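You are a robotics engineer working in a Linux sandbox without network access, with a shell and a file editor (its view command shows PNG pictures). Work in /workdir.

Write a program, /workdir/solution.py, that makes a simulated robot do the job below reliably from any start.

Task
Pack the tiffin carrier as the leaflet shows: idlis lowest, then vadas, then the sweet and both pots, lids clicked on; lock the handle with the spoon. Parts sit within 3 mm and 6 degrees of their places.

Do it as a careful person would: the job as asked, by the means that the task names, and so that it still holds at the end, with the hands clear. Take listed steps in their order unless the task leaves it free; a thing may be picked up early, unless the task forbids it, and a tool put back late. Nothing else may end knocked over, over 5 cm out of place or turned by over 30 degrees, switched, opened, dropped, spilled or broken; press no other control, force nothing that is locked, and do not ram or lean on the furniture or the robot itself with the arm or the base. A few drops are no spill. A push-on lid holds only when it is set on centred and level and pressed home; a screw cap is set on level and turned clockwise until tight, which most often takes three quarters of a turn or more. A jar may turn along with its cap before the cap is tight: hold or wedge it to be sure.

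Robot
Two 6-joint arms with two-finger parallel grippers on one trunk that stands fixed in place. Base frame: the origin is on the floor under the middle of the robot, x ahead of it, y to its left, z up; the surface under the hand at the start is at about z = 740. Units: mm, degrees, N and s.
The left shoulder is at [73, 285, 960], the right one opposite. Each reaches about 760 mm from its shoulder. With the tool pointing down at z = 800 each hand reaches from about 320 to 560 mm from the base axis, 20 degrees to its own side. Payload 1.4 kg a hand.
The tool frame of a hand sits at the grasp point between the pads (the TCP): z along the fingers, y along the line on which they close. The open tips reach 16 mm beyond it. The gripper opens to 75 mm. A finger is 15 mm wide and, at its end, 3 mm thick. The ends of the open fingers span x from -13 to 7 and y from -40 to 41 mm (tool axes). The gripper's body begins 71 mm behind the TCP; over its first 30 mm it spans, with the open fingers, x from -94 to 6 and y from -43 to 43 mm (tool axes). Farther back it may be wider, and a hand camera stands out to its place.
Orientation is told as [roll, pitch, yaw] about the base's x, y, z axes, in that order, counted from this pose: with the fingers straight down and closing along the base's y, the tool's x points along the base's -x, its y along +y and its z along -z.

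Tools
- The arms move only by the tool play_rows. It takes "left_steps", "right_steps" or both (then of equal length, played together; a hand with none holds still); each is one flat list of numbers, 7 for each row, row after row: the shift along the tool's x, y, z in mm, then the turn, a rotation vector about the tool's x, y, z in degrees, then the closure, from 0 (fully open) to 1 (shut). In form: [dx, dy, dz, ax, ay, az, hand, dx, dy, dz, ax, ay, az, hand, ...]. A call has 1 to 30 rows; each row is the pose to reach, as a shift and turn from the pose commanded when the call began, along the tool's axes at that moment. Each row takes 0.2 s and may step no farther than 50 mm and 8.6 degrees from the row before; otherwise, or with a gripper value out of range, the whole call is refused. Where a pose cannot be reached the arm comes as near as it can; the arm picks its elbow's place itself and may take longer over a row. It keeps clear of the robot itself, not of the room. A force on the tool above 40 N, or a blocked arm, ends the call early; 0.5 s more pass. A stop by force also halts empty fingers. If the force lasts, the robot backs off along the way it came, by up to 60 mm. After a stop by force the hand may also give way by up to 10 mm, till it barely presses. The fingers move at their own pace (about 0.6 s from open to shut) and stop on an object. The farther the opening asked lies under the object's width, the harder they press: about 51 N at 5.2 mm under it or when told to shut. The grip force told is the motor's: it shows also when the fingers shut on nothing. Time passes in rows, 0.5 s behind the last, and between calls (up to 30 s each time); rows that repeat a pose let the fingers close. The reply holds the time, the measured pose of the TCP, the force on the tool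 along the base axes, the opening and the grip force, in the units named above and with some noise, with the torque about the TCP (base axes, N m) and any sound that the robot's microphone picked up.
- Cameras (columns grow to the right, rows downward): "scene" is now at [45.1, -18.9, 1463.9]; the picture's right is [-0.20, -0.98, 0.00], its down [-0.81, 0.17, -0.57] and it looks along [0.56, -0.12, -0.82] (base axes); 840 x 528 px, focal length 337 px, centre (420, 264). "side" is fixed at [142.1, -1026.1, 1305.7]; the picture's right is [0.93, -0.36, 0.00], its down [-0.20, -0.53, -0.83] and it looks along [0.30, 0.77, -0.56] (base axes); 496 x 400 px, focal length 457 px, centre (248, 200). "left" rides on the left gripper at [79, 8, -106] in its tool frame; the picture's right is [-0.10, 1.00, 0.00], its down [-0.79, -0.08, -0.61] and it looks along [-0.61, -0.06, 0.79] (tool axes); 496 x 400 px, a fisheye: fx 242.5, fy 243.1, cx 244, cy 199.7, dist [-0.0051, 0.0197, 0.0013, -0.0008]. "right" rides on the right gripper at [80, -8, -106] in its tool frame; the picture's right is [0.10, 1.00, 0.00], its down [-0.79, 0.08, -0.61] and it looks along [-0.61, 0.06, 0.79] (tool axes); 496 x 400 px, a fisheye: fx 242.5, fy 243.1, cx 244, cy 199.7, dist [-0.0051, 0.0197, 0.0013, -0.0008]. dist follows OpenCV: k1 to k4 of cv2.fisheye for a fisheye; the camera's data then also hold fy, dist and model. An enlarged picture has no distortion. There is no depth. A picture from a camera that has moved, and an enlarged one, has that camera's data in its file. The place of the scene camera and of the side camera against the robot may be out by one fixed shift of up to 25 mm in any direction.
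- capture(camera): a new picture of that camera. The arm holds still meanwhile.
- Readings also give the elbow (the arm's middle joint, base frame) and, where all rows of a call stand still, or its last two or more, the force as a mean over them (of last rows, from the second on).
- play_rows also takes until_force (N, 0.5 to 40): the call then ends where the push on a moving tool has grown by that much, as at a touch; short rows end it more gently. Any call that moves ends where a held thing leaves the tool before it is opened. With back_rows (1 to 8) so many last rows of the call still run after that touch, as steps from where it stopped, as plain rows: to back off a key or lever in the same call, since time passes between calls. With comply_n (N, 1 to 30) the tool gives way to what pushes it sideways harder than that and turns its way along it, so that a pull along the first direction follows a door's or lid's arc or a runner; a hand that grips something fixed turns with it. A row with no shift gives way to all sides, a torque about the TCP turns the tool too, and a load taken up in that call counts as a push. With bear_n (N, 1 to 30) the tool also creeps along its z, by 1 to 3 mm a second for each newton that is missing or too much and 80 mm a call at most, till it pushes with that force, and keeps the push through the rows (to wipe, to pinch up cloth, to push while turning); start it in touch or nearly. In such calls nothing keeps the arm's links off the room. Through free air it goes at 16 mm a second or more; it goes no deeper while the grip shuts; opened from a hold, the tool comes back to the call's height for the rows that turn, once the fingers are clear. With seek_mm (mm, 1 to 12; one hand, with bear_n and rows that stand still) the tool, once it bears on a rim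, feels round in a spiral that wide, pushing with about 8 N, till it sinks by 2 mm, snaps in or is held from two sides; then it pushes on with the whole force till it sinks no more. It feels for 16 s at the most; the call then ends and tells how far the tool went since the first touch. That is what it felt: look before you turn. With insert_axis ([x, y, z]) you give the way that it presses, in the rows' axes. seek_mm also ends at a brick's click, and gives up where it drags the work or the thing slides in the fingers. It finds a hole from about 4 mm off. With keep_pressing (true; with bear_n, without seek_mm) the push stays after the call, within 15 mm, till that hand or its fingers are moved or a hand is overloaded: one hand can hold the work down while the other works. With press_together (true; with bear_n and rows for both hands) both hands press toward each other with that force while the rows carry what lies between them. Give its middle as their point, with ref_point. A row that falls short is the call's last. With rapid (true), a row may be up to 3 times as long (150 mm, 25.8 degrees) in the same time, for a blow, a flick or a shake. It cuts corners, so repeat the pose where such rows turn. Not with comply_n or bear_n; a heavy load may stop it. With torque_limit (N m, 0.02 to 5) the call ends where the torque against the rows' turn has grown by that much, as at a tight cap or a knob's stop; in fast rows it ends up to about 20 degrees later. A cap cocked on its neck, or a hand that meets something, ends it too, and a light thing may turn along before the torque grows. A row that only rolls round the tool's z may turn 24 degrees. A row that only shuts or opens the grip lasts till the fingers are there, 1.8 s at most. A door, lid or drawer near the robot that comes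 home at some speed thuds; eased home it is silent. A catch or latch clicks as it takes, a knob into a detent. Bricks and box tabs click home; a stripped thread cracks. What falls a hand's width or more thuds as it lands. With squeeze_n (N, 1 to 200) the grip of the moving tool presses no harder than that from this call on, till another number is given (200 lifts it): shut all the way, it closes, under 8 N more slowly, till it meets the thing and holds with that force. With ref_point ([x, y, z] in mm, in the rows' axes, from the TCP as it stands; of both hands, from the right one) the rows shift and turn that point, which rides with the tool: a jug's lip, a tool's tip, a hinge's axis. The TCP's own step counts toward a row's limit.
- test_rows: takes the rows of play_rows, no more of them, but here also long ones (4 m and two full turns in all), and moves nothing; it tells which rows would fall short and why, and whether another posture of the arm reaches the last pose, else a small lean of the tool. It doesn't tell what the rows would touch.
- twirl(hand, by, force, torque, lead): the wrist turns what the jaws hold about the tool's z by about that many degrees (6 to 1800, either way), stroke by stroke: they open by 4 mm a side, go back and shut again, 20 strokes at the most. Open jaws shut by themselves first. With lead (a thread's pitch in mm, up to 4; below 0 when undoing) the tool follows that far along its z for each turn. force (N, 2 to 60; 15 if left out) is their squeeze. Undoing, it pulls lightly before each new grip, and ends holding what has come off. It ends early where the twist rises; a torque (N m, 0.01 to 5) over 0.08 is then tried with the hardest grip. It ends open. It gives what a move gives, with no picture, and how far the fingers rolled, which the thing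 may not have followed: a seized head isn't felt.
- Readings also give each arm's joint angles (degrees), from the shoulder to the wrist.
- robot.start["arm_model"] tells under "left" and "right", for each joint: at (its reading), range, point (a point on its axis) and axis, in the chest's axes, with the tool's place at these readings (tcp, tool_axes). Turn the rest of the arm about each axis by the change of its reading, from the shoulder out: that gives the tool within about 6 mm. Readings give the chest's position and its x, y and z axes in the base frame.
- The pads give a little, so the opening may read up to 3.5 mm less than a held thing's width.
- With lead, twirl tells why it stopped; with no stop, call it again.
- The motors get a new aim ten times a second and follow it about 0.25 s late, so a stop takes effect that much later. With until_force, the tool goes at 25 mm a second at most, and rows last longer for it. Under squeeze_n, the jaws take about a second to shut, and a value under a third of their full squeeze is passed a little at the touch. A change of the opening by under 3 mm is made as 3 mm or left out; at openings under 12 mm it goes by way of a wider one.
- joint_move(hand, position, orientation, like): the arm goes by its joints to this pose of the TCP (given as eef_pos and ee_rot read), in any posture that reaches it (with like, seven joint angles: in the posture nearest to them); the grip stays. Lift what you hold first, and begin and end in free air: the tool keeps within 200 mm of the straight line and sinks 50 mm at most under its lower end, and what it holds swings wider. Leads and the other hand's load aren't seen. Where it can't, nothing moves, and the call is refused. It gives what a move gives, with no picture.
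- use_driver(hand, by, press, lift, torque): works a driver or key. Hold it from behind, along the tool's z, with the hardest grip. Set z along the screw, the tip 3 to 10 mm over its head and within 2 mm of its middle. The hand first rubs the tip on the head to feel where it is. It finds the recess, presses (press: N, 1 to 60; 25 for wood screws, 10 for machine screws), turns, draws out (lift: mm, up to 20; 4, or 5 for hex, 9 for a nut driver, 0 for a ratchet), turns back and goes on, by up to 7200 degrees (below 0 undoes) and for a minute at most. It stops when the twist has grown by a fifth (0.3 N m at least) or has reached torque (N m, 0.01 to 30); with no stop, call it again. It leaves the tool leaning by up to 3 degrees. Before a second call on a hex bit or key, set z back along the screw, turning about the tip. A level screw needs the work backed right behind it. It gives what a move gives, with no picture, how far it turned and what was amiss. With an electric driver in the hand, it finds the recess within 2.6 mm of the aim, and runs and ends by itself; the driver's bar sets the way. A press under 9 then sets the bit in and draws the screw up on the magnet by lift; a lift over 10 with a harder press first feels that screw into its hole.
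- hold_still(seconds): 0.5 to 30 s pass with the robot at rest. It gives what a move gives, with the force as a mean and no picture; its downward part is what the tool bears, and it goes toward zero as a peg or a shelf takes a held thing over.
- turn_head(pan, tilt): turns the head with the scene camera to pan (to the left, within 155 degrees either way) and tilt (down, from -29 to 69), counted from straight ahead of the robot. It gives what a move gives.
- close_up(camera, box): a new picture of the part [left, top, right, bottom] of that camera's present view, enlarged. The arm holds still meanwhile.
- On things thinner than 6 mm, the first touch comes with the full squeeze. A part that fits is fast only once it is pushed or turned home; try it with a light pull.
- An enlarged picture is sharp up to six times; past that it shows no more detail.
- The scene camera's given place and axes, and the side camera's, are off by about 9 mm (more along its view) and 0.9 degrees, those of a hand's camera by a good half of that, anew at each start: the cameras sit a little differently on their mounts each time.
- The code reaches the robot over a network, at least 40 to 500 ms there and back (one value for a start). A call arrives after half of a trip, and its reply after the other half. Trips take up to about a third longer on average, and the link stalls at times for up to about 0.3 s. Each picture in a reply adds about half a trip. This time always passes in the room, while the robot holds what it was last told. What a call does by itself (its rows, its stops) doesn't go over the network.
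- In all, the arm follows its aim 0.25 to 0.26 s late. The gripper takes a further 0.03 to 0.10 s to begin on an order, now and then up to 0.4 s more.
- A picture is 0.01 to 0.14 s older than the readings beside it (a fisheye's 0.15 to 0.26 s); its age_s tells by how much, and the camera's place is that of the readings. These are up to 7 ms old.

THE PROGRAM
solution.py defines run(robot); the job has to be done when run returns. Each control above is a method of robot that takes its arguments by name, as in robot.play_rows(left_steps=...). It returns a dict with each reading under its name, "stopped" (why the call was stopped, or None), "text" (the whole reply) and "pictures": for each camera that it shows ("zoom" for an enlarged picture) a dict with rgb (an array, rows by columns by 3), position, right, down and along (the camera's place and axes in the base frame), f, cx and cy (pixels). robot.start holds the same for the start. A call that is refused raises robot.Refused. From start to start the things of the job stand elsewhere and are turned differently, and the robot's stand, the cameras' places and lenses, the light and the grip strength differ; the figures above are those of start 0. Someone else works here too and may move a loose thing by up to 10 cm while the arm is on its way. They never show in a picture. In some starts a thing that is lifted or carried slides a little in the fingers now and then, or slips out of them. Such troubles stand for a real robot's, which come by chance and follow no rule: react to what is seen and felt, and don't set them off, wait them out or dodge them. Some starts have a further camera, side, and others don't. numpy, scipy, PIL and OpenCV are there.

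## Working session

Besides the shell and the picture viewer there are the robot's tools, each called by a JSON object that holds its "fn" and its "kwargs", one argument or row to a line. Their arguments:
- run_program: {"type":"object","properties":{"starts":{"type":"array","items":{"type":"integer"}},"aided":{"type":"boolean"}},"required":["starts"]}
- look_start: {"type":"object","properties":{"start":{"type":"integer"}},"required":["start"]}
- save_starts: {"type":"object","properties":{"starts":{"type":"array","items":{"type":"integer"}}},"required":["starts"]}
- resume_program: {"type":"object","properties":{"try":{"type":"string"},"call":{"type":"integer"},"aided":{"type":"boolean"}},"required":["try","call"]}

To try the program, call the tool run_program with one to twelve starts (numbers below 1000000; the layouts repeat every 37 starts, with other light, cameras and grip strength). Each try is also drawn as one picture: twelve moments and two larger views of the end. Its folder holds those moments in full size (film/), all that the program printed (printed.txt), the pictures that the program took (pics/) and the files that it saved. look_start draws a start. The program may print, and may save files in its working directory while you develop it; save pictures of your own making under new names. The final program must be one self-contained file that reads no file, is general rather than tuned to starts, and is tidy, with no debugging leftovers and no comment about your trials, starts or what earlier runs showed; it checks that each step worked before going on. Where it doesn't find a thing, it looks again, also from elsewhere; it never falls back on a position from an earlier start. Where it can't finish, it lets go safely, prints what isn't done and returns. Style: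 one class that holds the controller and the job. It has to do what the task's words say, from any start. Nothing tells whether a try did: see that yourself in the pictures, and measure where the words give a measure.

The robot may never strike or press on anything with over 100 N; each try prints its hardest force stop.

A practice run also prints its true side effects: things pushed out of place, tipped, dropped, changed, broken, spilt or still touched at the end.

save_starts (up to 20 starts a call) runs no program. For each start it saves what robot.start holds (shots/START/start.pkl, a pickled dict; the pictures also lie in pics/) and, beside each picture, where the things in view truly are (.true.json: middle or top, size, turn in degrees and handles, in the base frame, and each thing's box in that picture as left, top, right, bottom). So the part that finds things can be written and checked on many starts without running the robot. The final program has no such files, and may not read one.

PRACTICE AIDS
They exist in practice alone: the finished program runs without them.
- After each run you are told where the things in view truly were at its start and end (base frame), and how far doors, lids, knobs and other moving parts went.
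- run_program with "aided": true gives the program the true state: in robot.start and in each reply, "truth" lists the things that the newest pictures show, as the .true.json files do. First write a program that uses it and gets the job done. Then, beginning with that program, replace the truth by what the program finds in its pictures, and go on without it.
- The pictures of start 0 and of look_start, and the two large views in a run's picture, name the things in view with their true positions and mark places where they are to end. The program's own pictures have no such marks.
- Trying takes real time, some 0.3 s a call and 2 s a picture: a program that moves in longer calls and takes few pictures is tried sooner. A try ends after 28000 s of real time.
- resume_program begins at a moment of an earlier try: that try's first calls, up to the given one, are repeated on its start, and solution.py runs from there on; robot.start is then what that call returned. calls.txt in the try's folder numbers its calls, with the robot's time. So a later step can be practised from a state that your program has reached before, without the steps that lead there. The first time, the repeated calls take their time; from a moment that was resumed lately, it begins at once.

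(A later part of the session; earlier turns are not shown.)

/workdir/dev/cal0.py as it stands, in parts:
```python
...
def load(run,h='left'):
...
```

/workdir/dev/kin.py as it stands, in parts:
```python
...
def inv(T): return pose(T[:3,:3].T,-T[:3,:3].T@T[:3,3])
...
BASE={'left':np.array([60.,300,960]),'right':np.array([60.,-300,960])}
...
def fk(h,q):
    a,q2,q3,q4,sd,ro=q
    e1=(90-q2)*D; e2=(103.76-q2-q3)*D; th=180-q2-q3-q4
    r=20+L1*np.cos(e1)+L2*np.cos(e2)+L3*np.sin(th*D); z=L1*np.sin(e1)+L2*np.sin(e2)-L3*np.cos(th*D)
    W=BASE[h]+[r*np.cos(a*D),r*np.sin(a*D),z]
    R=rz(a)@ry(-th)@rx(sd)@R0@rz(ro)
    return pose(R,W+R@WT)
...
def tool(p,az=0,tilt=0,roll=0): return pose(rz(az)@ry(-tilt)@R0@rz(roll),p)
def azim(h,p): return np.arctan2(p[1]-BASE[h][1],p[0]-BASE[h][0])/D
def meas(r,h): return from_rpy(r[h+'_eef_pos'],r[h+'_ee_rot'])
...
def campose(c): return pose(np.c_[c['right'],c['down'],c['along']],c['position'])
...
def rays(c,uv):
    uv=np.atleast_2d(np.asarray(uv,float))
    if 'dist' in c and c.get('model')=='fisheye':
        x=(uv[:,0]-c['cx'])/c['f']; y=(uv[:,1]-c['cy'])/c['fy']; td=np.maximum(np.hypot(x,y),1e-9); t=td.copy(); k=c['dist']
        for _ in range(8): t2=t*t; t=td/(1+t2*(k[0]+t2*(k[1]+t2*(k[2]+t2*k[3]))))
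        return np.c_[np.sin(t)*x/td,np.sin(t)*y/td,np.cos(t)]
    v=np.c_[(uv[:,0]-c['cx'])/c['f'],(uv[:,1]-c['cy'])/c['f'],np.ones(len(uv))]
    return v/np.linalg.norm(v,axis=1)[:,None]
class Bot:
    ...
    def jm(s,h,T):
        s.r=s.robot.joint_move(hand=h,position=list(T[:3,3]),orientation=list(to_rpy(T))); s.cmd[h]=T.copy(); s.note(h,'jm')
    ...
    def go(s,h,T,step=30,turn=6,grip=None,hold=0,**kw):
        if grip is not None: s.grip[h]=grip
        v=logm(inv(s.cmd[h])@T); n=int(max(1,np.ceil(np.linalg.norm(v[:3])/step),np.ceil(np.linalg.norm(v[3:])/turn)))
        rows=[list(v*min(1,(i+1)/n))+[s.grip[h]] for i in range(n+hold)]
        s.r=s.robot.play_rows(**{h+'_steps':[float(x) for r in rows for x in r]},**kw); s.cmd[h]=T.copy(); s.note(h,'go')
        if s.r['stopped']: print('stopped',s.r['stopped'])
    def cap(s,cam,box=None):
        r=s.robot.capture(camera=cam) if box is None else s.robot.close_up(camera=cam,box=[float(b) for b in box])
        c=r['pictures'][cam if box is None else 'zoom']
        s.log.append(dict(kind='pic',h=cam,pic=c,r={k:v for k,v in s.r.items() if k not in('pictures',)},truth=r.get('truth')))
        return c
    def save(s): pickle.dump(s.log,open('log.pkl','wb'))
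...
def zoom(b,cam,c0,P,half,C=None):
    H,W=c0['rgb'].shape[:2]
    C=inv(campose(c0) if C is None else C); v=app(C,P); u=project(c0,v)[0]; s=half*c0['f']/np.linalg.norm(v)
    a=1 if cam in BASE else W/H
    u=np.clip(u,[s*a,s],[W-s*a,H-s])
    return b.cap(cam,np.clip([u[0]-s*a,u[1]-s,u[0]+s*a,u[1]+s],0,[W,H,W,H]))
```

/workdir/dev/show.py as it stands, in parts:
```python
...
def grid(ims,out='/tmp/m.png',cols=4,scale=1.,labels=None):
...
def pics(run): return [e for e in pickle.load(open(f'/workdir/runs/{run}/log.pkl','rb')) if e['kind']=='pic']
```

```bash
cd /workdir; cat dev/core0.py dev/shapes0.py dev/outl.py dev/fitfinger.py dev/kin.py dev/show.py solution.py; cat dev/dim.json
```

```text
import pickle
for f in ('src/a_geometry.py','src/b_shapes.py','src/c_match.py','dev/shapes0.py','dev/outl.py'): exec(compile(open('/workdir/'+f).read(),f,'exec'))
np.set_printoptions(precision=2,suppress=True,linewidth=200)
from PIL import Image, ImageDraw
def grid(ims,out='/tmp/m.png',cols=4,scale=1.,labels=None):
    ims=[Image.fromarray(np.clip(i,0,255).astype(np.uint8)) for i in ims]
    if scale!=1: ims=[i.resize((int(i.width*scale),int(i.height*scale)),Image.LANCZOS) for i in ims]
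    w=max(i.width for i in ims); h=max(i.height for i in ims); rows=(len(ims)+cols-1)//cols
    M=Image.new('RGB',(w*min(cols,len(ims)),h*rows))
    for k,i in enumerate(ims):
        if labels is not None: ImageDraw.Draw(i).text((3,3),str(labels[k]),fill=(255,255,0))
        M.paste(i,((k%cols)*w,(k//cols)*h))
    M.save(out)
def draw(im,fit):
    for u,s in zip(fit.line.pixels,fit.support):
        x,y=int(u[0]),int(u[1]); im[y,x]=im[y-1,x]=(0,255,0) if s>.4 else (255,0,255)
def read_pose(r,h): return pose(r[h+'_eef_pos'],Rotation.from_euler('xyz',r[h+'_ee_rot'],degrees=True).as_matrix()@TOOL_DOWN)
# parametrised shapes, for measuring
DIM=dict(
 tinR=58.,tinH=52.,lugX=67.,lugY=11.5,lugT=1.5,lugZ=46.,
 baseR=62.5,baseZ=3.,upX=61.,upT=1.5,upW=9.,upH=187.,headW=5.,headZ=179.,holeW=5.3,hole0=171.,hole1=177.,
 lidR=58.,lidZ=8.,knobR=11.,knobZ=24.,
 plX=69.,plY=13.5,plZ=4.,slotX=61.,slotT=2.5,slotW=10.,gripR=7.5,gripL=46.,gripZ=42.,
 tipX=97.,tipW=2.,tapX=90.,stemW=4.2,stemZ=2.5,neckX=-52.,bowlX=-74.,bowlA=23.,bowlB=15.,bowlZ=3.,bowlC=3.,neckW=4.2,
 potR=21.,potH=30.,capR=23.,capH=10.,
 idR=24.,idH=22.,idP=1.,vaR=24.,vaH=21.,vaP=.5,
 laR=20.5,laZ=22.,laZ1=14.,laT=8.,laH=36.,laR2=17.,laZ2=30.,cupR=23.,cupZ=16.,
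 fAx=6.,fAy=2.2,fAz=15.,fBx=6.,fBy=6.5,fBz=-12.,fCx=6.,fCy=21.,fCz=-47.,fDx=5.,fDy=0.,fDz=16.,fEx=-5.,fEy=0.,fEz=16.,fFx=-41.,fFy=.5,fFz=-26.)
def outline(kind,d,gap=75.):
    d=SimpleNamespace(**d); E=[];B=[]
    if kind=='tin':
        E=[face(circle(d.tinR,d.tinH))]+both_ends([face(rectangle(60,d.lugX,s*d.lugY-d.lugT,s*d.lugY+d.lugT,d.lugZ),skip=[3],weight=2) for s in(-1,1)])
    if kind=='frame':
        X=np.array([1.,0,0]); x0,x1=d.upX-d.upT,d.upX+d.upT
        head=[face(rectangle(x0,x1,-d.headW,d.headW,d.upH),skip=[0,2],weight=3)]
        for s in(-1,1):
            head.append(face([[x0,s*d.headW,d.upH],[x1,s*d.headW,d.upH],[x1,s*d.upW,d.headZ],[x0,s*d.upW,d.headZ]],normal=unit([0,s*(d.upH-d.headZ),d.upW-d.headW]),skip=[0,2],tone=EITHER,weight=2))
            x=d.upX+s*d.upT
            head.append(face([[x,-d.holeW,d.hole0],[x,d.holeW,d.hole0],[x,d.holeW,d.hole1],[x,-d.holeW,d.hole1]],EITHER,s*X,weight=2))
        E=[face(circle(d.baseR,d.baseZ))]+both_ends(head)
        B=[(b,EITHER,.4) for b in both_ends([np.vstack([box((x0,x1),(-d.upW,d.upW),(8,d.headZ)),box((x0,x1),(-d.headW,d.headW),(d.upH,))])])]
    if kind=='lid':
        E=[face(circle(d.lidR,d.lidZ)),face(circle(d.knobR,d.knobZ,16),EITHER)]
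    if kind=='handle':
        E=[face(rectangle(-d.plX,d.plX,-d.plY,d.plY,d.plZ))]+both_ends([face(rectangle(d.slotX-d.slotT,d.slotX+d.slotT,-d.slotW,d.slotW,d.plZ),hole=True,weight=2)])
        B=[(lathe([(d.gripR-1,-d.gripL),(d.gripR,-d.gripL+1.5),(d.gripR,d.gripL-1.5),(d.gripR-1,d.gripL)],24)[:,[2,1,0]]+[0,0,d.gripZ],DARK,.7)]
    if kind=='spoon':
        E=[face(np.c_[[[d.neckX,-d.neckW],[d.tapX,-d.stemW],[d.tipX,-d.tipW],[d.tipX,d.tipW],[d.tapX,d.stemW],[d.neckX,d.neckW]],np.full(6,d.stemZ)],skip=[5])]
        B=[(np.vstack([circle(d.bowlB*np.cos(a),d.bowlZ+d.bowlC*np.sin(a),32,(d.bowlX,0),d.bowlA/d.bowlB) for a in (-.8,-.4,0,.4,.8)]),BRIGHT,.7)]
    if kind=='pot': E=[face(circle(d.potR,d.potH))]
    if kind=='cap': B=[(lathe([(d.capR,0),(d.capR,d.capH-.8),(d.capR-.8,d.capH)]),BLUE,1)]
    if kind=='idli': B=[(lathe(cushion(d.idR,d.idH,d.idP)),BRIGHT,1)]
    if kind=='vada': B=[(lathe(cushion(d.vaR,d.vaH,d.vaP)),ORANGE,1)]
    if kind=='laddoo': B=[(lathe([(d.laR,d.laZ1),(d.laR,d.laZ),(d.laR2,d.laZ2),(d.laT,d.laH)]),np.array([.5,.6,-.6]),1)]
    if kind=='finger':
        p={k:np.array([getattr(d,'f'+k+a) for a in 'xyz']) for k in 'ABCDEF'}
        rows=[]
        for a,b,o in ('AB+','BC+','DE-','EF-','ADz'):
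            out={'+':[0,1,0],'-':[0,-1,0],'z':[0,0,1]}[o]
            rows.append(np.r_[p[a]+[0,gap/2,0],p[b]+[0,gap/2,0],out,0,0,0,DARK,1])
        rows=np.array(rows); m=np.r_[np.tile([1,-1,1],4),1,1,1,1]
        E=[rows,rows*m]
    return SimpleNamespace(edges=np.vstack(E) if E else np.zeros((0,16)),bodies=B)
import sys; sys.path.insert(0,'/workdir/dev')
from core0 import *
from scipy.optimize import least_squares
import json
data=[]; X0=[]
for run in ('009_start1','009_start2','009_start4','009_start6'):
    L=pickle.load(open(f'/workdir/runs/{run}/log.pkl','rb')); S=L[0]['r']; P=[e for e in L if e['kind']=='pic']
    for k,h in enumerate(HANDS):
        X0.append(inverse(read_pose(S,h))@camera_pose(S['pictures'][h]))
        for e in P[6*k:6*k+5]: data.append((len(X0)-1,e['pic'],e['r'][h+'_finger_gap']))
    del L,P
d=dict(DIM); keys=[k for k in d if k[0]=='f']; mounts=np.zeros((len(X0),6)); none=np.zeros((0,22,4))
for it in range(4):
    obs=[];ims=[]
    for m,c,gap in data:
        sh=outline('finger',d,gap); X=X0[m]@from_vector(mounts[m])
        A=twists(X); pr=A@np.diag(np.array([4,4,4,.5,.5,.5] if it==0 else [1,1,1,.2,.2,.2])**2)@A.T
        f=match(c,sh,inverse(X),pr,none)
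        line=outline_in_view(c,sh,inverse(X)@from_vector(f.change),none,220)
        off,st=edge_candidates(c['image'],line,[6,4,2,2][it],1); ok=st[:,0]>.5
        # segment index and share
        E=sh.edges; W=E[:,3:6]-E[:,:3]; t=np.einsum('nsk,sk->ns',line.points[:,None]-E[:,:3],W)/(W*W).sum(1)
        dist=np.linalg.norm(line.points[:,None]-E[:,:3]-np.clip(t,0,1)[...,None]*W,axis=2); i=dist.argmin(1); t=t[np.arange(len(i)),i]
        obs.append((m,c,gap,i[ok],t[ok],(line.pixels+off*line.normals)[ok],line.normals[ok],line.scale))
        im=c['rgb'].copy(); draw(im,f); ims.append(im)
    def res(v):
        dd=dict(d); dd.update(zip(keys,v[:len(keys)])); M=v[len(keys):].reshape(-1,6); r=[]
        for m,c,gap,i,t,u,n,sc in obs:
            E=outline('finger',dd,gap).edges; Xi=inverse(X0[m]@from_vector(M[m]))
            a=project(c,moved(Xi,E[i,:3])); b=project(c,moved(Xi,E[i,3:6])); tt=unit(b-a)
            r.append((tt[:,0]*(u-a)[:,1]-tt[:,1]*(u-a)[:,0])/sc/0.1)
        return np.concatenate(r+[(M/[3,3,3,.3,.3,.3]).ravel(),(v[:len(keys)]-[DIM[k] for k in keys])/1.5,[(dd['fDz']-16)*30,(dd['fEz']-16)*30,(dd['fBx']-6)*30,(dd['fAx']-6)*10,(dd['fDy'])*30,(dd['fEy'])*30]])
    s=least_squares(res,np.r_[[d[k] for k in keys],mounts.ravel()],loss='soft_l1',max_nfev=12)
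    d.update(zip(keys,s.x)); mounts=s.x[len(keys):].reshape(-1,6)
    print(it,np.median(np.abs(s.fun))*0.1,{k:round(float(d[k]),2) for k in keys})
print(mounts, mounts.mean(0), mounts.std(0))
json.dump(d,open('/workdir/dev/dim.json','w'))
grid(ims[:5]+ims[15:16],cols=3)
import numpy as np, pickle
from scipy.spatial.transform import Rotation as Ro
np.set_printoptions(precision=2,suppress=True,linewidth=200)
D=np.pi/180
R0=np.diag([-1.,1,-1])
def rx(a): c,s=np.cos(a*D),np.sin(a*D); return np.array([[1,0,0],[0,c,-s],[0,s,c]])
def ry(a): c,s=np.cos(a*D),np.sin(a*D); return np.array([[c,0,s],[0,1,0],[-s,0,c]])
def rz(a): c,s=np.cos(a*D),np.sin(a*D); return np.array([[c,-s,0],[s,c,0],[0,0,1]])
def pose(R=np.eye(3),p=(0,0,0)):
    T=np.eye(4); T[:3,:3]=R; T[:3,3]=p; return T
def inv(T): return pose(T[:3,:3].T,-T[:3,:3].T@T[:3,3])
def rotvec(R): return Ro.from_matrix(R).as_rotvec(degrees=True)
def expm(v): return pose(Ro.from_rotvec(v[3:6],degrees=True).as_matrix(),v[:3])
def logm(T): return np.r_[T[:3,3],rotvec(T[:3,:3])]
def app(T,P): return np.asarray(P,float)@T[:3,:3].T+T[:3,3]
def from_rpy(p,e): return pose(Ro.from_euler('xyz',e,degrees=True).as_matrix()@R0,p)
def to_rpy(T): return Ro.from_matrix(T[:3,:3]@R0).as_euler('xyz',degrees=True)
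BASE={'left':np.array([60.,300,960]),'right':np.array([60.,-300,960])}
L1,L2,L3=264.,252.25,74.
WT=np.array([44.,0,166.3])
LIM=np.array([[-148,148],[-88,118],[2,175],[-88,88],[-88,88],[-118,118]],float)
def fk(h,q):
    a,q2,q3,q4,sd,ro=q
    e1=(90-q2)*D; e2=(103.76-q2-q3)*D; th=180-q2-q3-q4
    r=20+L1*np.cos(e1)+L2*np.cos(e2)+L3*np.sin(th*D); z=L1*np.sin(e1)+L2*np.sin(e2)-L3*np.cos(th*D)
    W=BASE[h]+[r*np.cos(a*D),r*np.sin(a*D),z]
    R=rz(a)@ry(-th)@rx(sd)@R0@rz(ro)
    return pose(R,W+R@WT)
def ik(h,T):
    R=T[:3,:3]; W=T[:3,3]-R@WT-BASE[h]
    a=np.arctan2(W[1],W[0])/D
    M=rz(-a)@R; z=M[:,2]
    th=np.arctan2(z[0],-z[2])/D; sd=np.arcsin(np.clip(z[1],-1,1))/D
    N=(ry(-th)@rx(sd)@R0).T@M; ro=np.arctan2(N[1,0],N[0,0])/D
    r=np.hypot(W[0],W[1])-20-L3*np.sin(th*D); zz=W[2]+L3*np.cos(th*D)
    d=np.hypot(r,zz); c=(d*d-L1*L1-L2*L2)/(2*L1*L2)
    if abs(c)>1: return None
    b=np.arccos(c); e1=np.arctan2(zz,r)+np.arctan2(L2*np.sin(b),L1+L2*np.cos(b))
    q2=90-e1/D; q3=b/D+13.76; q4=180-th-q2-q3
    return np.array([a,q2,q3,q4,sd,ro])
def margin(q): return -99 if q is None else min((q-LIM[:,0]).min(),(LIM[:,1]-q).min(),q[2]-13.76)
def tool(p,az=0,tilt=0,roll=0): return pose(rz(az)@ry(-tilt)@R0@rz(roll),p)
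def azim(h,p): return np.arctan2(p[1]-BASE[h][1],p[0]-BASE[h][0])/D
def meas(r,h): return from_rpy(r[h+'_eef_pos'],r[h+'_ee_rot'])
def qread(r,h):
    j=r[h+'_joint angles']; s=1 if h=='right' else -1
    return np.array([s*j[0],j[1],j[3],j[4],-s*(j[5]-90),s*j[6]])
def campose(c): return pose(np.c_[c['right'],c['down'],c['along']],c['position'])
def project(c,P):
    P=np.atleast_2d(P)
    if 'dist' in c and c.get('model')=='fisheye':
        r=np.hypot(P[:,0],P[:,1]); t=np.arctan2(r,P[:,2]); k=c['dist']; t2=t*t
        td=t*(1+t2*(k[0]+t2*(k[1]+t2*(k[2]+t2*k[3]))))/np.maximum(r,1e-9)
        return np.c_[c['f']*td*P[:,0]+c['cx'],c['fy']*td*P[:,1]+c['cy']]
    return np.c_[c['f']*P[:,0]/P[:,2]+c['cx'],c['f']*P[:,1]/P[:,2]+c['cy']]
def rays(c,uv):
    uv=np.atleast_2d(np.asarray(uv,float))
    if 'dist' in c and c.get('model')=='fisheye':
        x=(uv[:,0]-c['cx'])/c['f']; y=(uv[:,1]-c['cy'])/c['fy']; td=np.maximum(np.hypot(x,y),1e-9); t=td.copy(); k=c['dist']
        for _ in range(8): t2=t*t; t=td/(1+t2*(k[0]+t2*(k[1]+t2*(k[2]+t2*k[3]))))
        return np.c_[np.sin(t)*x/td,np.sin(t)*y/td,np.cos(t)]
    v=np.c_[(uv[:,0]-c['cx'])/c['f'],(uv[:,1]-c['cy'])/c['f'],np.ones(len(uv))]
    return v/np.linalg.norm(v,axis=1)[:,None]
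class Bot:
    def __init__(s,robot):
        s.robot=robot; s.r=robot.start; s.cmd={h:meas(s.r,h) for h in BASE}; s.grip={h:0. for h in BASE}; s.log=[]
    def jm(s,h,T):
        s.r=s.robot.joint_move(hand=h,position=list(T[:3,3]),orientation=list(to_rpy(T))); s.cmd[h]=T.copy(); s.note(h,'jm')
    def note(s,h,kind,**k): s.log.append(dict(kind=kind,h=h,cmd=s.cmd[h].copy(),r={k:v for k,v in s.r.items() if k not in('pictures',)},**k))
    def go(s,h,T,step=30,turn=6,grip=None,hold=0,**kw):
        if grip is not None: s.grip[h]=grip
        v=logm(inv(s.cmd[h])@T); n=int(max(1,np.ceil(np.linalg.norm(v[:3])/step),np.ceil(np.linalg.norm(v[3:])/turn)))
        rows=[list(v*min(1,(i+1)/n))+[s.grip[h]] for i in range(n+hold)]
        s.r=s.robot.play_rows(**{h+'_steps':[float(x) for r in rows for x in r]},**kw); s.cmd[h]=T.copy(); s.note(h,'go')
        if s.r['stopped']: print('stopped',s.r['stopped'])
    def cap(s,cam,box=None):
        r=s.robot.capture(camera=cam) if box is None else s.robot.close_up(camera=cam,box=[float(b) for b in box])
        c=r['pictures'][cam if box is None else 'zoom']
        s.log.append(dict(kind='pic',h=cam,pic=c,r={k:v for k,v in s.r.items() if k not in('pictures',)},truth=r.get('truth')))
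        return c
    def save(s): pickle.dump(s.log,open('log.pkl','wb'))
if __name__=='__main__':
    for st in (0,3,9):
        d=pickle.load(open(f'/workdir/shots/{st}/start.pkl','rb'))
        for h in BASE: print(qread(d,h),ik(h,meas(d,h)),fk(h,qread(d,h))[:3,3],d[h+'_eef_pos'])
def zoom(b,cam,c0,P,half,C=None):
    H,W=c0['rgb'].shape[:2]
    C=inv(campose(c0) if C is None else C); v=app(C,P); u=project(c0,v)[0]; s=half*c0['f']/np.linalg.norm(v)
    a=1 if cam in BASE else W/H
    u=np.clip(u,[s*a,s],[W-s*a,H-s])
    return b.cap(cam,np.clip([u[0]-s*a,u[1]-s,u[0]+s*a,u[1]+s],0,[W,H,W,H]))
import sys; sys.path.insert(0,'/workdir/dev')
from kin import *
from PIL import Image, ImageDraw
def grid(ims,out='/tmp/m.png',cols=4,scale=1.,labels=None):
    ims=[Image.fromarray(np.clip(i,0,255).astype(np.uint8)) for i in ims]
    if scale!=1: ims=[i.resize((int(i.width*scale),int(i.height*scale)),Image.LANCZOS) for i in ims]
    w=max(i.width for i in ims); h=max(i.height for i in ims); rows=(len(ims)+cols-1)//cols
    M=Image.new('RGB',(w*min(cols,len(ims)),h*rows))
    for k,i in enumerate(ims):
        if labels is not None: ImageDraw.Draw(i).text((3,3),str(labels[k]),fill=(255,255,0))
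        M.paste(i,((k%cols)*w,(k//cols)*h))
    M.save(out)
def pics(run): return [e for e in pickle.load(open(f'/workdir/runs/{run}/log.pkl','rb')) if e['kind']=='pic']
import sys; sys.path.insert(0,'/workdir/dev')
from kin import *
def run(robot):
    b=Bot(robot)
    b.log.append(dict(kind='start',r=robot.start))
    S=robot.start['pictures']; X={k:inv(meas(robot.start,k))@campose(S[k]) for k in BASE}
    tr=robot.start['truth']
    b.jm('left',fk('left',[10,8,95,70,0,0]))
    b.jm('right',fk('right',[-25,8,95,70,0,0]))
    for h in BASE:
        for g in (0,.33,.66,1):
            b.go(h,b.cmd[h],grip=g,hold=3); print(h,g,b.r[h+'_finger_gap'])
            w=60+110*(1-g)
            b.cap(h,[244-w,235-w,244+w,min(400,235+w)])
            if g in(0,.66): b.cap(h,[160,110,330,280])
        b.go(h,b.cmd[h],grip=0,hold=3)
    b.jm('left',fk('left',[70,-10,105,70,0,0]))
    b.jm('right',fk('right',[-85,-10,105,70,0,0]))
    b.r=robot.turn_head(pan=-15,tilt=55)
    c=b.cap('scene')
    for P in ([480,100,750],[480,-200,750],[480,-500,750]): zoom(b,'scene',c,P,200)
    rng=np.random.default_rng(int(tr[0]['centre'][0]))
    for h in BASE:
        b.jm(h,tool([380,BASE[h][1],1000],0,15)); n=0
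        things=[t for t in tr if (t['centre'][1]>-50)==(h=='left') or t['name']=='tiffin frame']
        fr=[t for t in tr if t['name']=='tiffin frame'][0]['centre']
        for _ in range(4000):
            t=things[rng.integers(len(things))]; P=np.array(t['centre'])
            if t['name'] in('idli','vada') and rng.random()<.6: continue
            R=tool([0,0,0],azim(h,P)+rng.uniform(-25,25),rng.uniform(-10,45),rng.uniform(-100,100))[:3,:3]
            ang=rng.uniform(10,25); d=rng.uniform(190,300)
            T=pose(R,P-R@(np.array([80,0,-106.])+d*np.array([-np.sin(ang*D),0,np.cos(ang*D)])))
            up=T.copy(); up[2,3]=1000; up0=b.cmd[h].copy(); up0[2,3]=1000
            if min(margin(ik(h,T)),margin(ik(h,up)))<4 or T[2,3]<835 or app(T,[87,0,-117])[2]<850: continue
            if T[2,3]<970 and min(np.linalg.norm(app(T,p)[:2]-fr[:2]) for p in ([0,0,0],[-90,0,-60],[87,0,-117]))<150: continue
            if min(margin(ik(h,up0@expm(logm(inv(up0)@up)*k))) for k in np.linspace(0,1,10))<2: continue
            b.go(h,up0,45,8); b.go(h,up,45,8); b.go(h,T,45,8)
            b.cap(h); zoom(b,h,S[h],P,max(max(t['size'])*.62,60),meas(b.r,h)@X[h]); n+=1
            if n==12: break
        up0=b.cmd[h].copy(); up0[2,3]=1000; b.go(h,up0,45,8)
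        b.jm(h,fk(h,[70 if h=='left' else -85,-10,105,70,0,0]))
    b.save()
{"tinR": 58.0, "tinH": 52.0, "lugX": 67.0, "lugY": 11.5, "lugT": 1.5, "lugZ": 46.0, "baseR": 62.5, "baseZ": 3.0, "upX": 61.0, "upT": 1.5, "upW": 9.0, "upH": 187.0, "headW": 5.0, "headZ": 179.0, "holeW": 5.3, "hole0": 171.0, "hole1": 177.0, "lidR": 58.0, "lidZ": 8.0, "knobR": 11.0, "knobZ": 24.0, "plX": 69.0, "plY": 13.5, "plZ": 4.0, "slotX": 61.0, "slotT": 2.5, "slotW": 10.0, "gripR": 7.5, "gripL": 46.0, "gripZ": 42.0, "tipX": 97.0, "tipW": 2.0, "tapX": 90.0, "stemW": 4.2, "stemZ": 2.5, "neckX": -52.0, "bowlX": -74.0, "bowlA": 23.0, "bowlB": 15.0, "bowlZ": 3.0, "bowlC": 3.0, "neckW": 4.2, "potR": 21.0, "potH": 30.0, "capR": 23.0, "capH": 10.0, "idR": 24.0, "idH": 22.0, "idP": 1.0, "vaR": 24.0, "vaH": 21.0, "vaP": 0.5, "laR": 20.5, "laZ": 22.0, "laZ1": 14.0, "laT": 8.0, "laH": 36.0, "laR2": 17.0, "laZ2": 30.0, "cupR": 23.0, "cupZ": 16.0, "fAx": 5.954198332143532, "fAy": 2.7889670407296983, "fAz": 15.640066543303263, "fBx": 6.005568897343372, "fBy": 7.636380285543581, "fBz": -11.601462887658093, "fCx": 5.889736406932604, "fCy": 22.30384958065399, "fCz": -46.570284558349115, "fDx": 5.17460805934988, "fDy": 0.25250679232242595, "fDz": 16.435504297996463, "fEx": -7.558314310717809, "fEy": -0.2832600218975838, "fEz": 13.040662883825664, "fFx": -41.69765858550729, "fFy": 1.5407189023555121, "fFz": -25.341069735865698}
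```

View /workdir/start0/pics/000_scene.png

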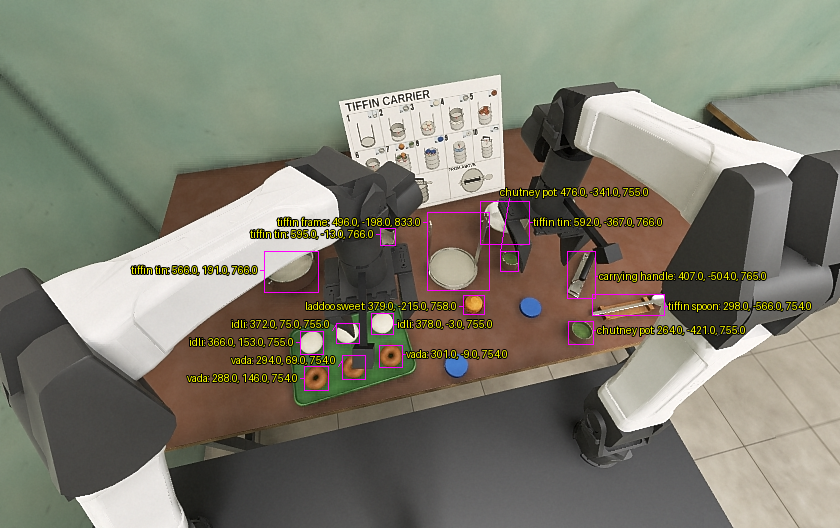

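```bash
cd /workdir; ls runs/002_start0/pics runs/003_start0/pics | head -80; ls runs/007_start0/pics | wc -l; python3 -c "
import sys; sys.path.insert(0,'dev')
from show import *
P=pics('007_start0'); print(len(P))
grid([p['pic']['rgb'] for p in P],cols=10,scale=.36,labels=list(range(len(P))))
"
```

```text
runs/002_start0/pics:
000_left.json
000_left.png
000_right.json
000_right.png
000_scene.json
000_scene.png
000_side.json
000_side.png
001_zoom.json
001_zoom.png
002_zoom.json
002_zoom.png
003_zoom.json
003_zoom.png
004_zoom.json
004_zoom.png
005_zoom.json
005_zoom.png
006_zoom.json
006_zoom.png
007_zoom.json
007_zoom.png
008_zoom.json
008_zoom.png
009_zoom.json
009_zoom.png
010_zoom.json
010_zoom.png
011_zoom.json
011_zoom.png
012_zoom.json
012_zoom.png
013_zoom.json
013_zoom.png
014_zoom.json
014_zoom.png

runs/003_start0/pics:
000_left.json
000_left.png
000_right.json
000_right.png
000_scene.json
000_scene.png
000_side.json
000_side.png
004_right.json
004_right.png
005_zoom.json
005_zoom.png
006_zoom.json
006_zoom.png
120
56
```

View /tmp/m.png

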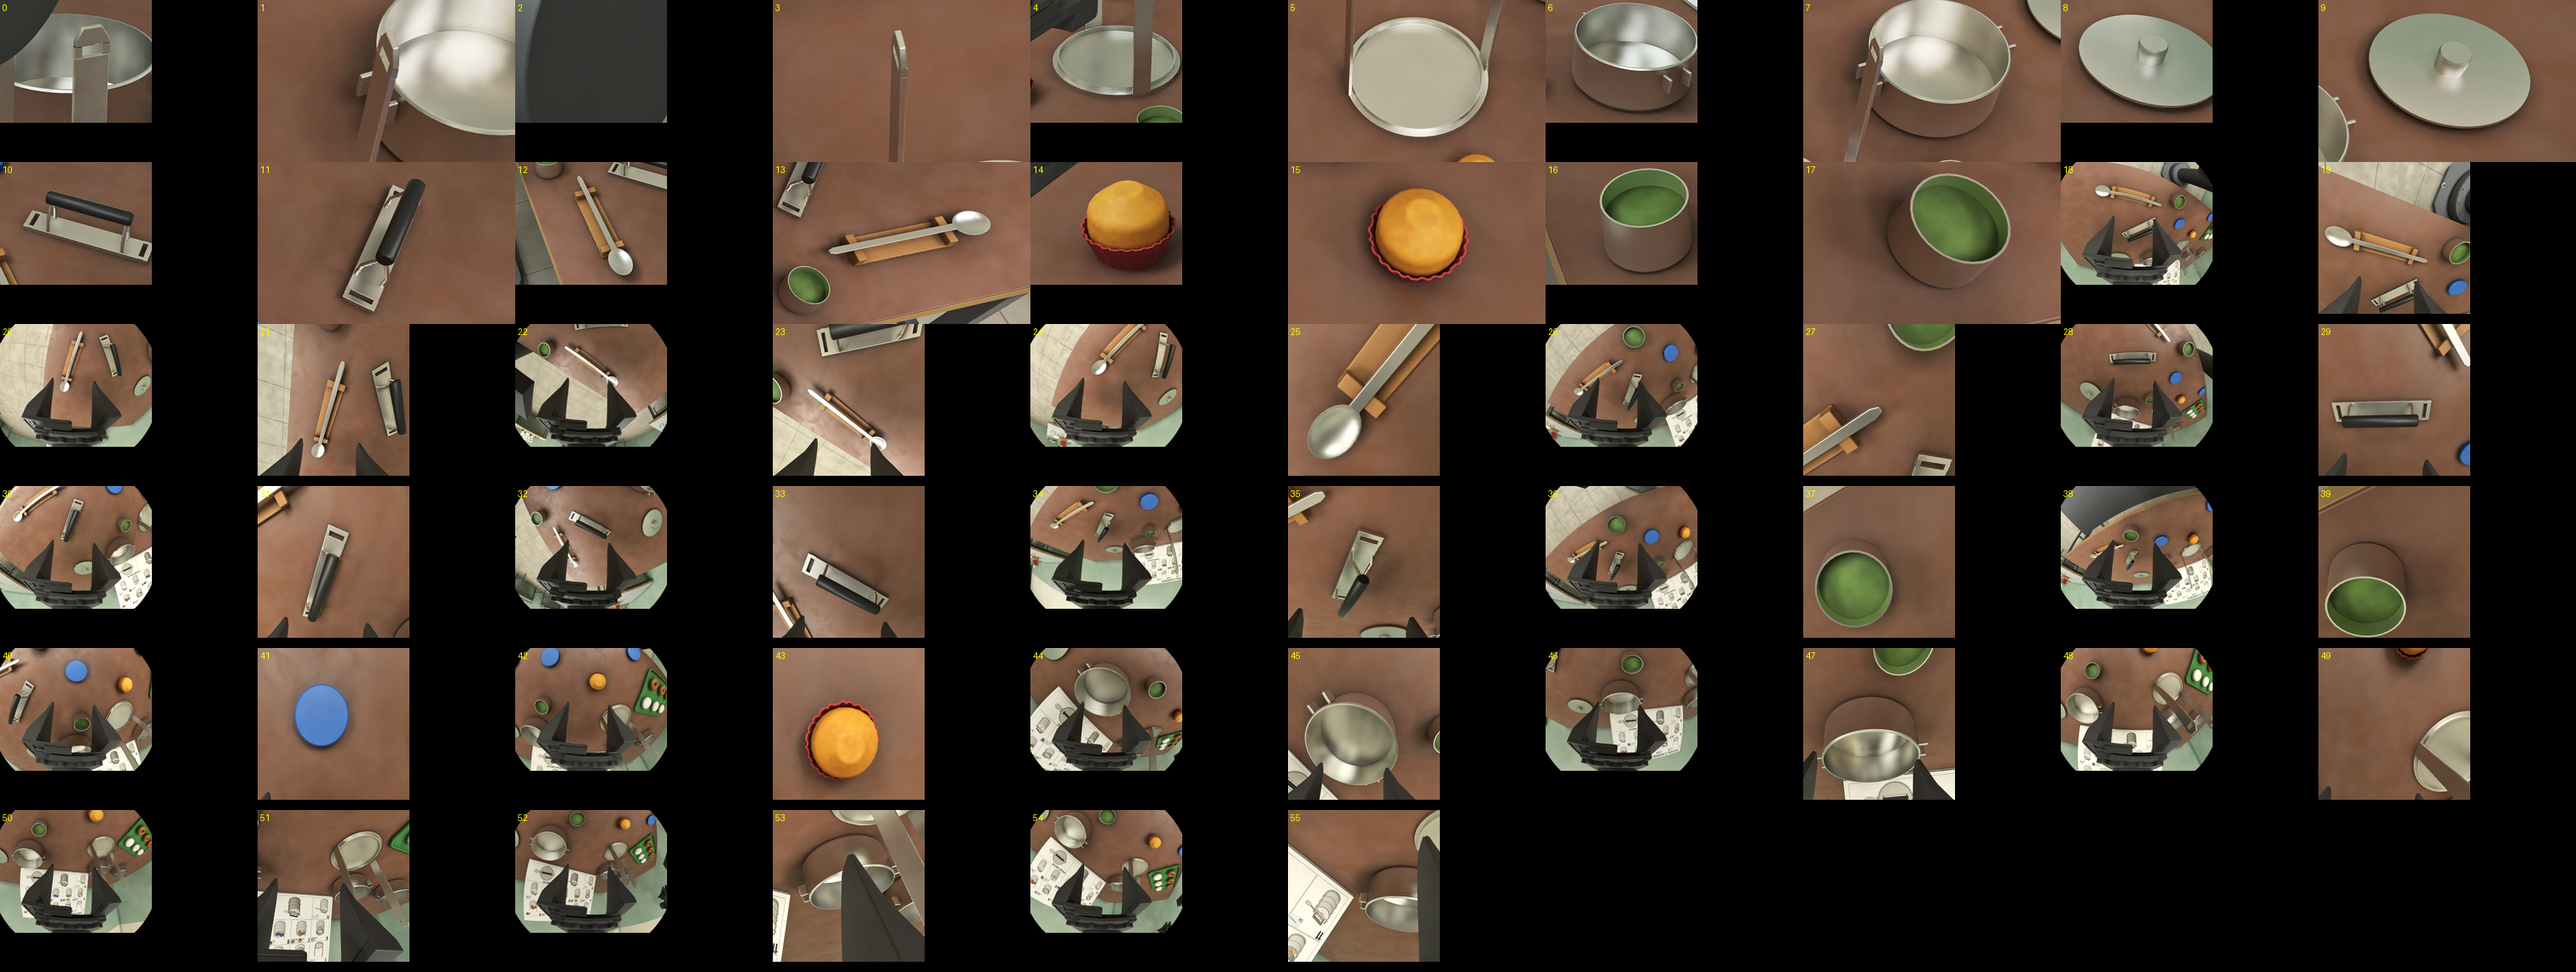

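```bash
cd /workdir; python3 -c "
import sys; sys.path.insert(0,'dev')
from show import *
import glob
fs=sorted(glob.glob('runs/002_start0/pics/*zoom.png'))+sorted(glob.glob('runs/003_start0/pics/*zoom.png'))
grid([np.array(Image.open(f).convert('RGB')) for f in fs],cols=5,scale=.4,labels=[f[5:] for f in fs])
"
```

```text
(no output)
```

View /tmp/m.png

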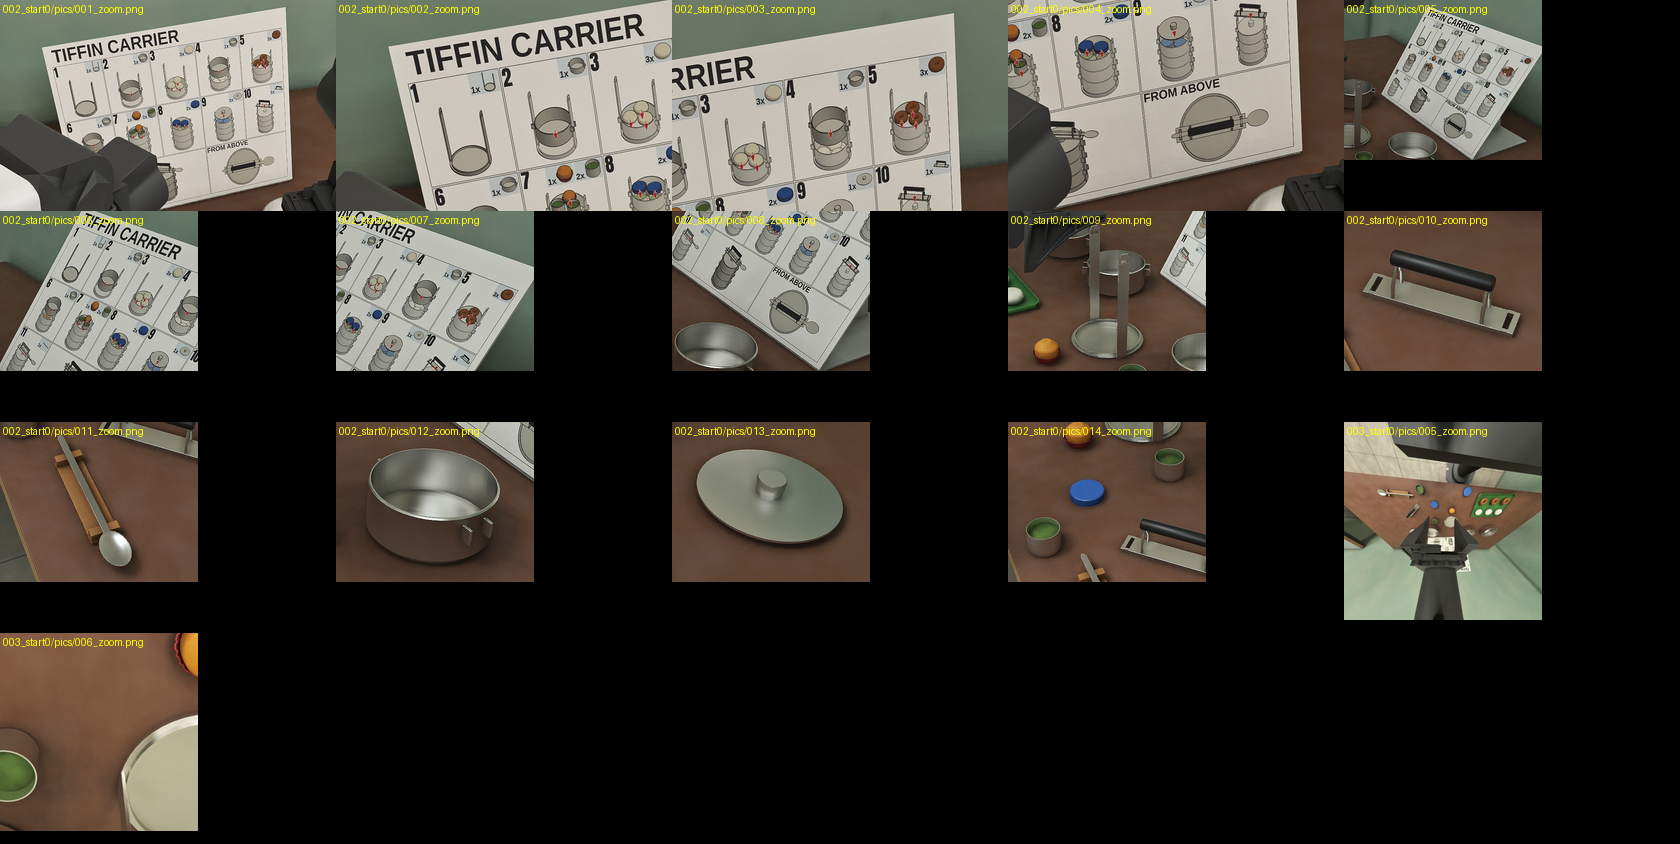

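```bash
cd /workdir; cp solution.py dev/exp009.py; python3 -c "
import sys; sys.path.insert(0,'dev')
from kin import *
S=pickle.load(open('shots/0/start.pkl','rb'))
c=S['pictures']['scene']; C=campose(c)
def ray(c,u): return campose(c)[:3,:3]@rays(c,u)[0]
for u in ((505,204),(420,217)):
    r=ray(c,u); print(C[:3,3]+r*(745-C[2,3])/r[2])
for u in ((500,76),(340,101)):
    r=ray(c,u); print([ (C[:3,3]+r*(z-C[2,3])/r[2]).round() for z in (950,1000,1050)])
"
python3 -c "
import sys; sys.path.insert(0,'/workdir/dev')
from show import *
P=pics('006_start3'); print(len(P))
grid([p['pic']['rgb'] for p in P],cols=5,scale=.45,labels=list(range(len(P))))
"
```

```text
[ 689.45 -409.04  745.  ]
[ 690.07 -153.    745.  ]
[array([1014., -466.,  950.]), array([ 920., -422., 1000.]), array([ 826., -379., 1050.])]
[array([975.,  15., 950.]), array([ 884.,   11., 1000.]), array([ 794.,    8., 1050.])]
12
```

View /tmp/m.png

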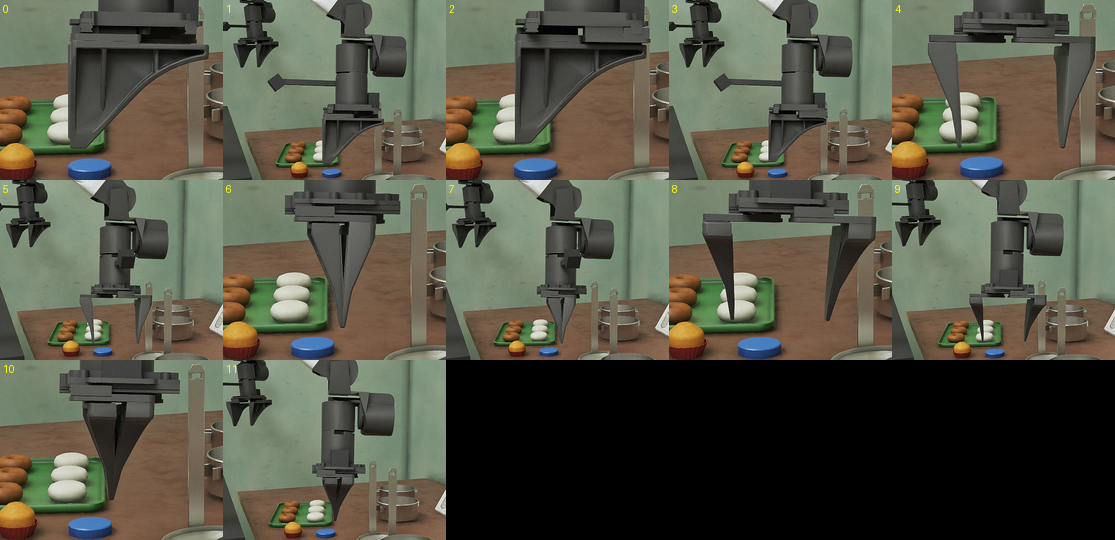

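```bash
cd /workdir; cat > solution.py <<'EOF'
import sys; sys.path.insert(0,'/workdir/dev')
from kin import *
def run(robot):
    b=Bot(robot)
    b.log.append(dict(kind='start',r=robot.start))
    S=robot.start['pictures']; X={k:inv(meas(robot.start,k))@campose(S[k]) for k in BASE}
    b.jm('left',fk('left',[70,-10,105,70,0,0]))
    b.jm('right',fk('right',[-85,-10,105,70,0,0]))
    b.r=robot.turn_head(pan=-15,tilt=40)
    c=b.cap('scene')
    zoom(b,'scene',c,[750,-200,900],200)
    for y in (-90,-200,-310):
        for z in (960,880,800):
            zoom(b,'scene',c,[690+(z-745)*.42,y,z],70)
    h='right'
    b.jm(h,tool([400,-300,1050],0,40))
    for y in (-100,-200,-320):
        b.go(h,tool([600,y,1060],azim(h,[600,y]),62),45,8)
        b.cap(h); C=meas(b.r,h)@X[h]
        for dy in (-45,45):
            for z in (960,880,800):
                zoom(b,h,S[h],[690+(z-745)*.42,y+dy,z],62,C)
    b.save()
EOF
```

```text
(no output)
```

{"fn": "run_program", "kwargs": {
  "starts": [0],
  "aided": true
}}

```text
start 0: the program ran to its end; ended at 24 s after 39 calls; force stops 0; side effects: none; picture: runs/010_start0/film.png
truly, at the start (base frame, mm): tiffin frame middle [496.0, -198.0, 833.0], turned 89.0 degrees; tiffin tin middle [595.0, -13.0, 766.0], turned -27.0 degrees; tiffin tin middle [592.0, -367.0, 766.0], turned 97.0 degrees; tiffin tin middle [566.0, 191.0, 766.0], turned -54.0 degrees; idli middle [366.0, 153.0, 755.0], turned -85.0 degrees; vada middle [288.0, 146.0, 754.0], turned -85.0 degrees; idli middle [372.0, 75.0, 755.0], turned -85.0 degrees; vada middle [294.0, 69.0, 754.0], turned -85.0 degrees; idli middle [378.0, -3.0, 755.0], turned -85.0 degrees; vada middle [301.0, -9.0, 754.0], turned -85.0 degrees;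 chutney pot middle [264.0, -421.0, 755.0], turned -159.0 degrees; chutney pot middle [476.0, -341.0, 755.0], turned 57.0 degrees; laddoo sweet middle [379.0, -215.0, 758.0], turned -168.0 degrees; tiffin lid middle [652.0, -545.0, 752.0], turned 178.0 degrees; carrying handle middle [407.0, -504.0, 765.0], turned 135.0 degrees; tiffin spoon middle [298.0, -566.0, 754.0], turned -90.0 degrees
truly, at the end (base frame, mm): tiffin frame middle [496.0, -198.0, 833.0], turned 89.0 degrees; tiffin tin middle [595.0, -13.0, 766.0], turned -27.0 degrees; tiffin tin middle [592.0, -367.0, 766.0], turned 97.0 degrees; tiffin tin middle [566.0, 191.0, 766.0], turned -54.0 degrees; idli middle [366.0, 153.0, 755.0], turned -85.0 degrees; vada middle [288.0, 146.0, 754.0], turned -85.0 degrees; idli middle [372.0, 75.0, 755.0], turned -85.0 degrees; vada middle [294.0, 69.0, 754.0], turned -85.0 degrees; idli middle [378.0, -3.0, 755.0], turned -85.0 degrees; vada middle [301.0, -9.0, 754.0], turned -85.0 degrees; chutney pot middle [264.0, -421.0, 755.0], turned -159.0 degrees; chutney pot middle [476.0, -341.0, 755.0], turned 57.0 degrees; laddoo sweet middle [379.0, -215.0, 758.0], turned -168.0 degrees; tiffin lid middle [652.0, -545.0, 752.0], turned 178.0 degrees; carrying handle middle [407.0, -504.0, 765.0], turned 135.0 degrees; tiffin spoon middle [298.0, -566.0, 754.0], turned -90.0 degrees
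```

```bash
cd /workdir; python3 -c "
import sys; sys.path.insert(0,'/workdir/dev')
from show import *
P=pics('010_start0'); print(len(P))
grid([p['pic']['rgb'] for p in P],cols=8,scale=.28,labels=list(range(len(P))))
"
```

```text
32
```

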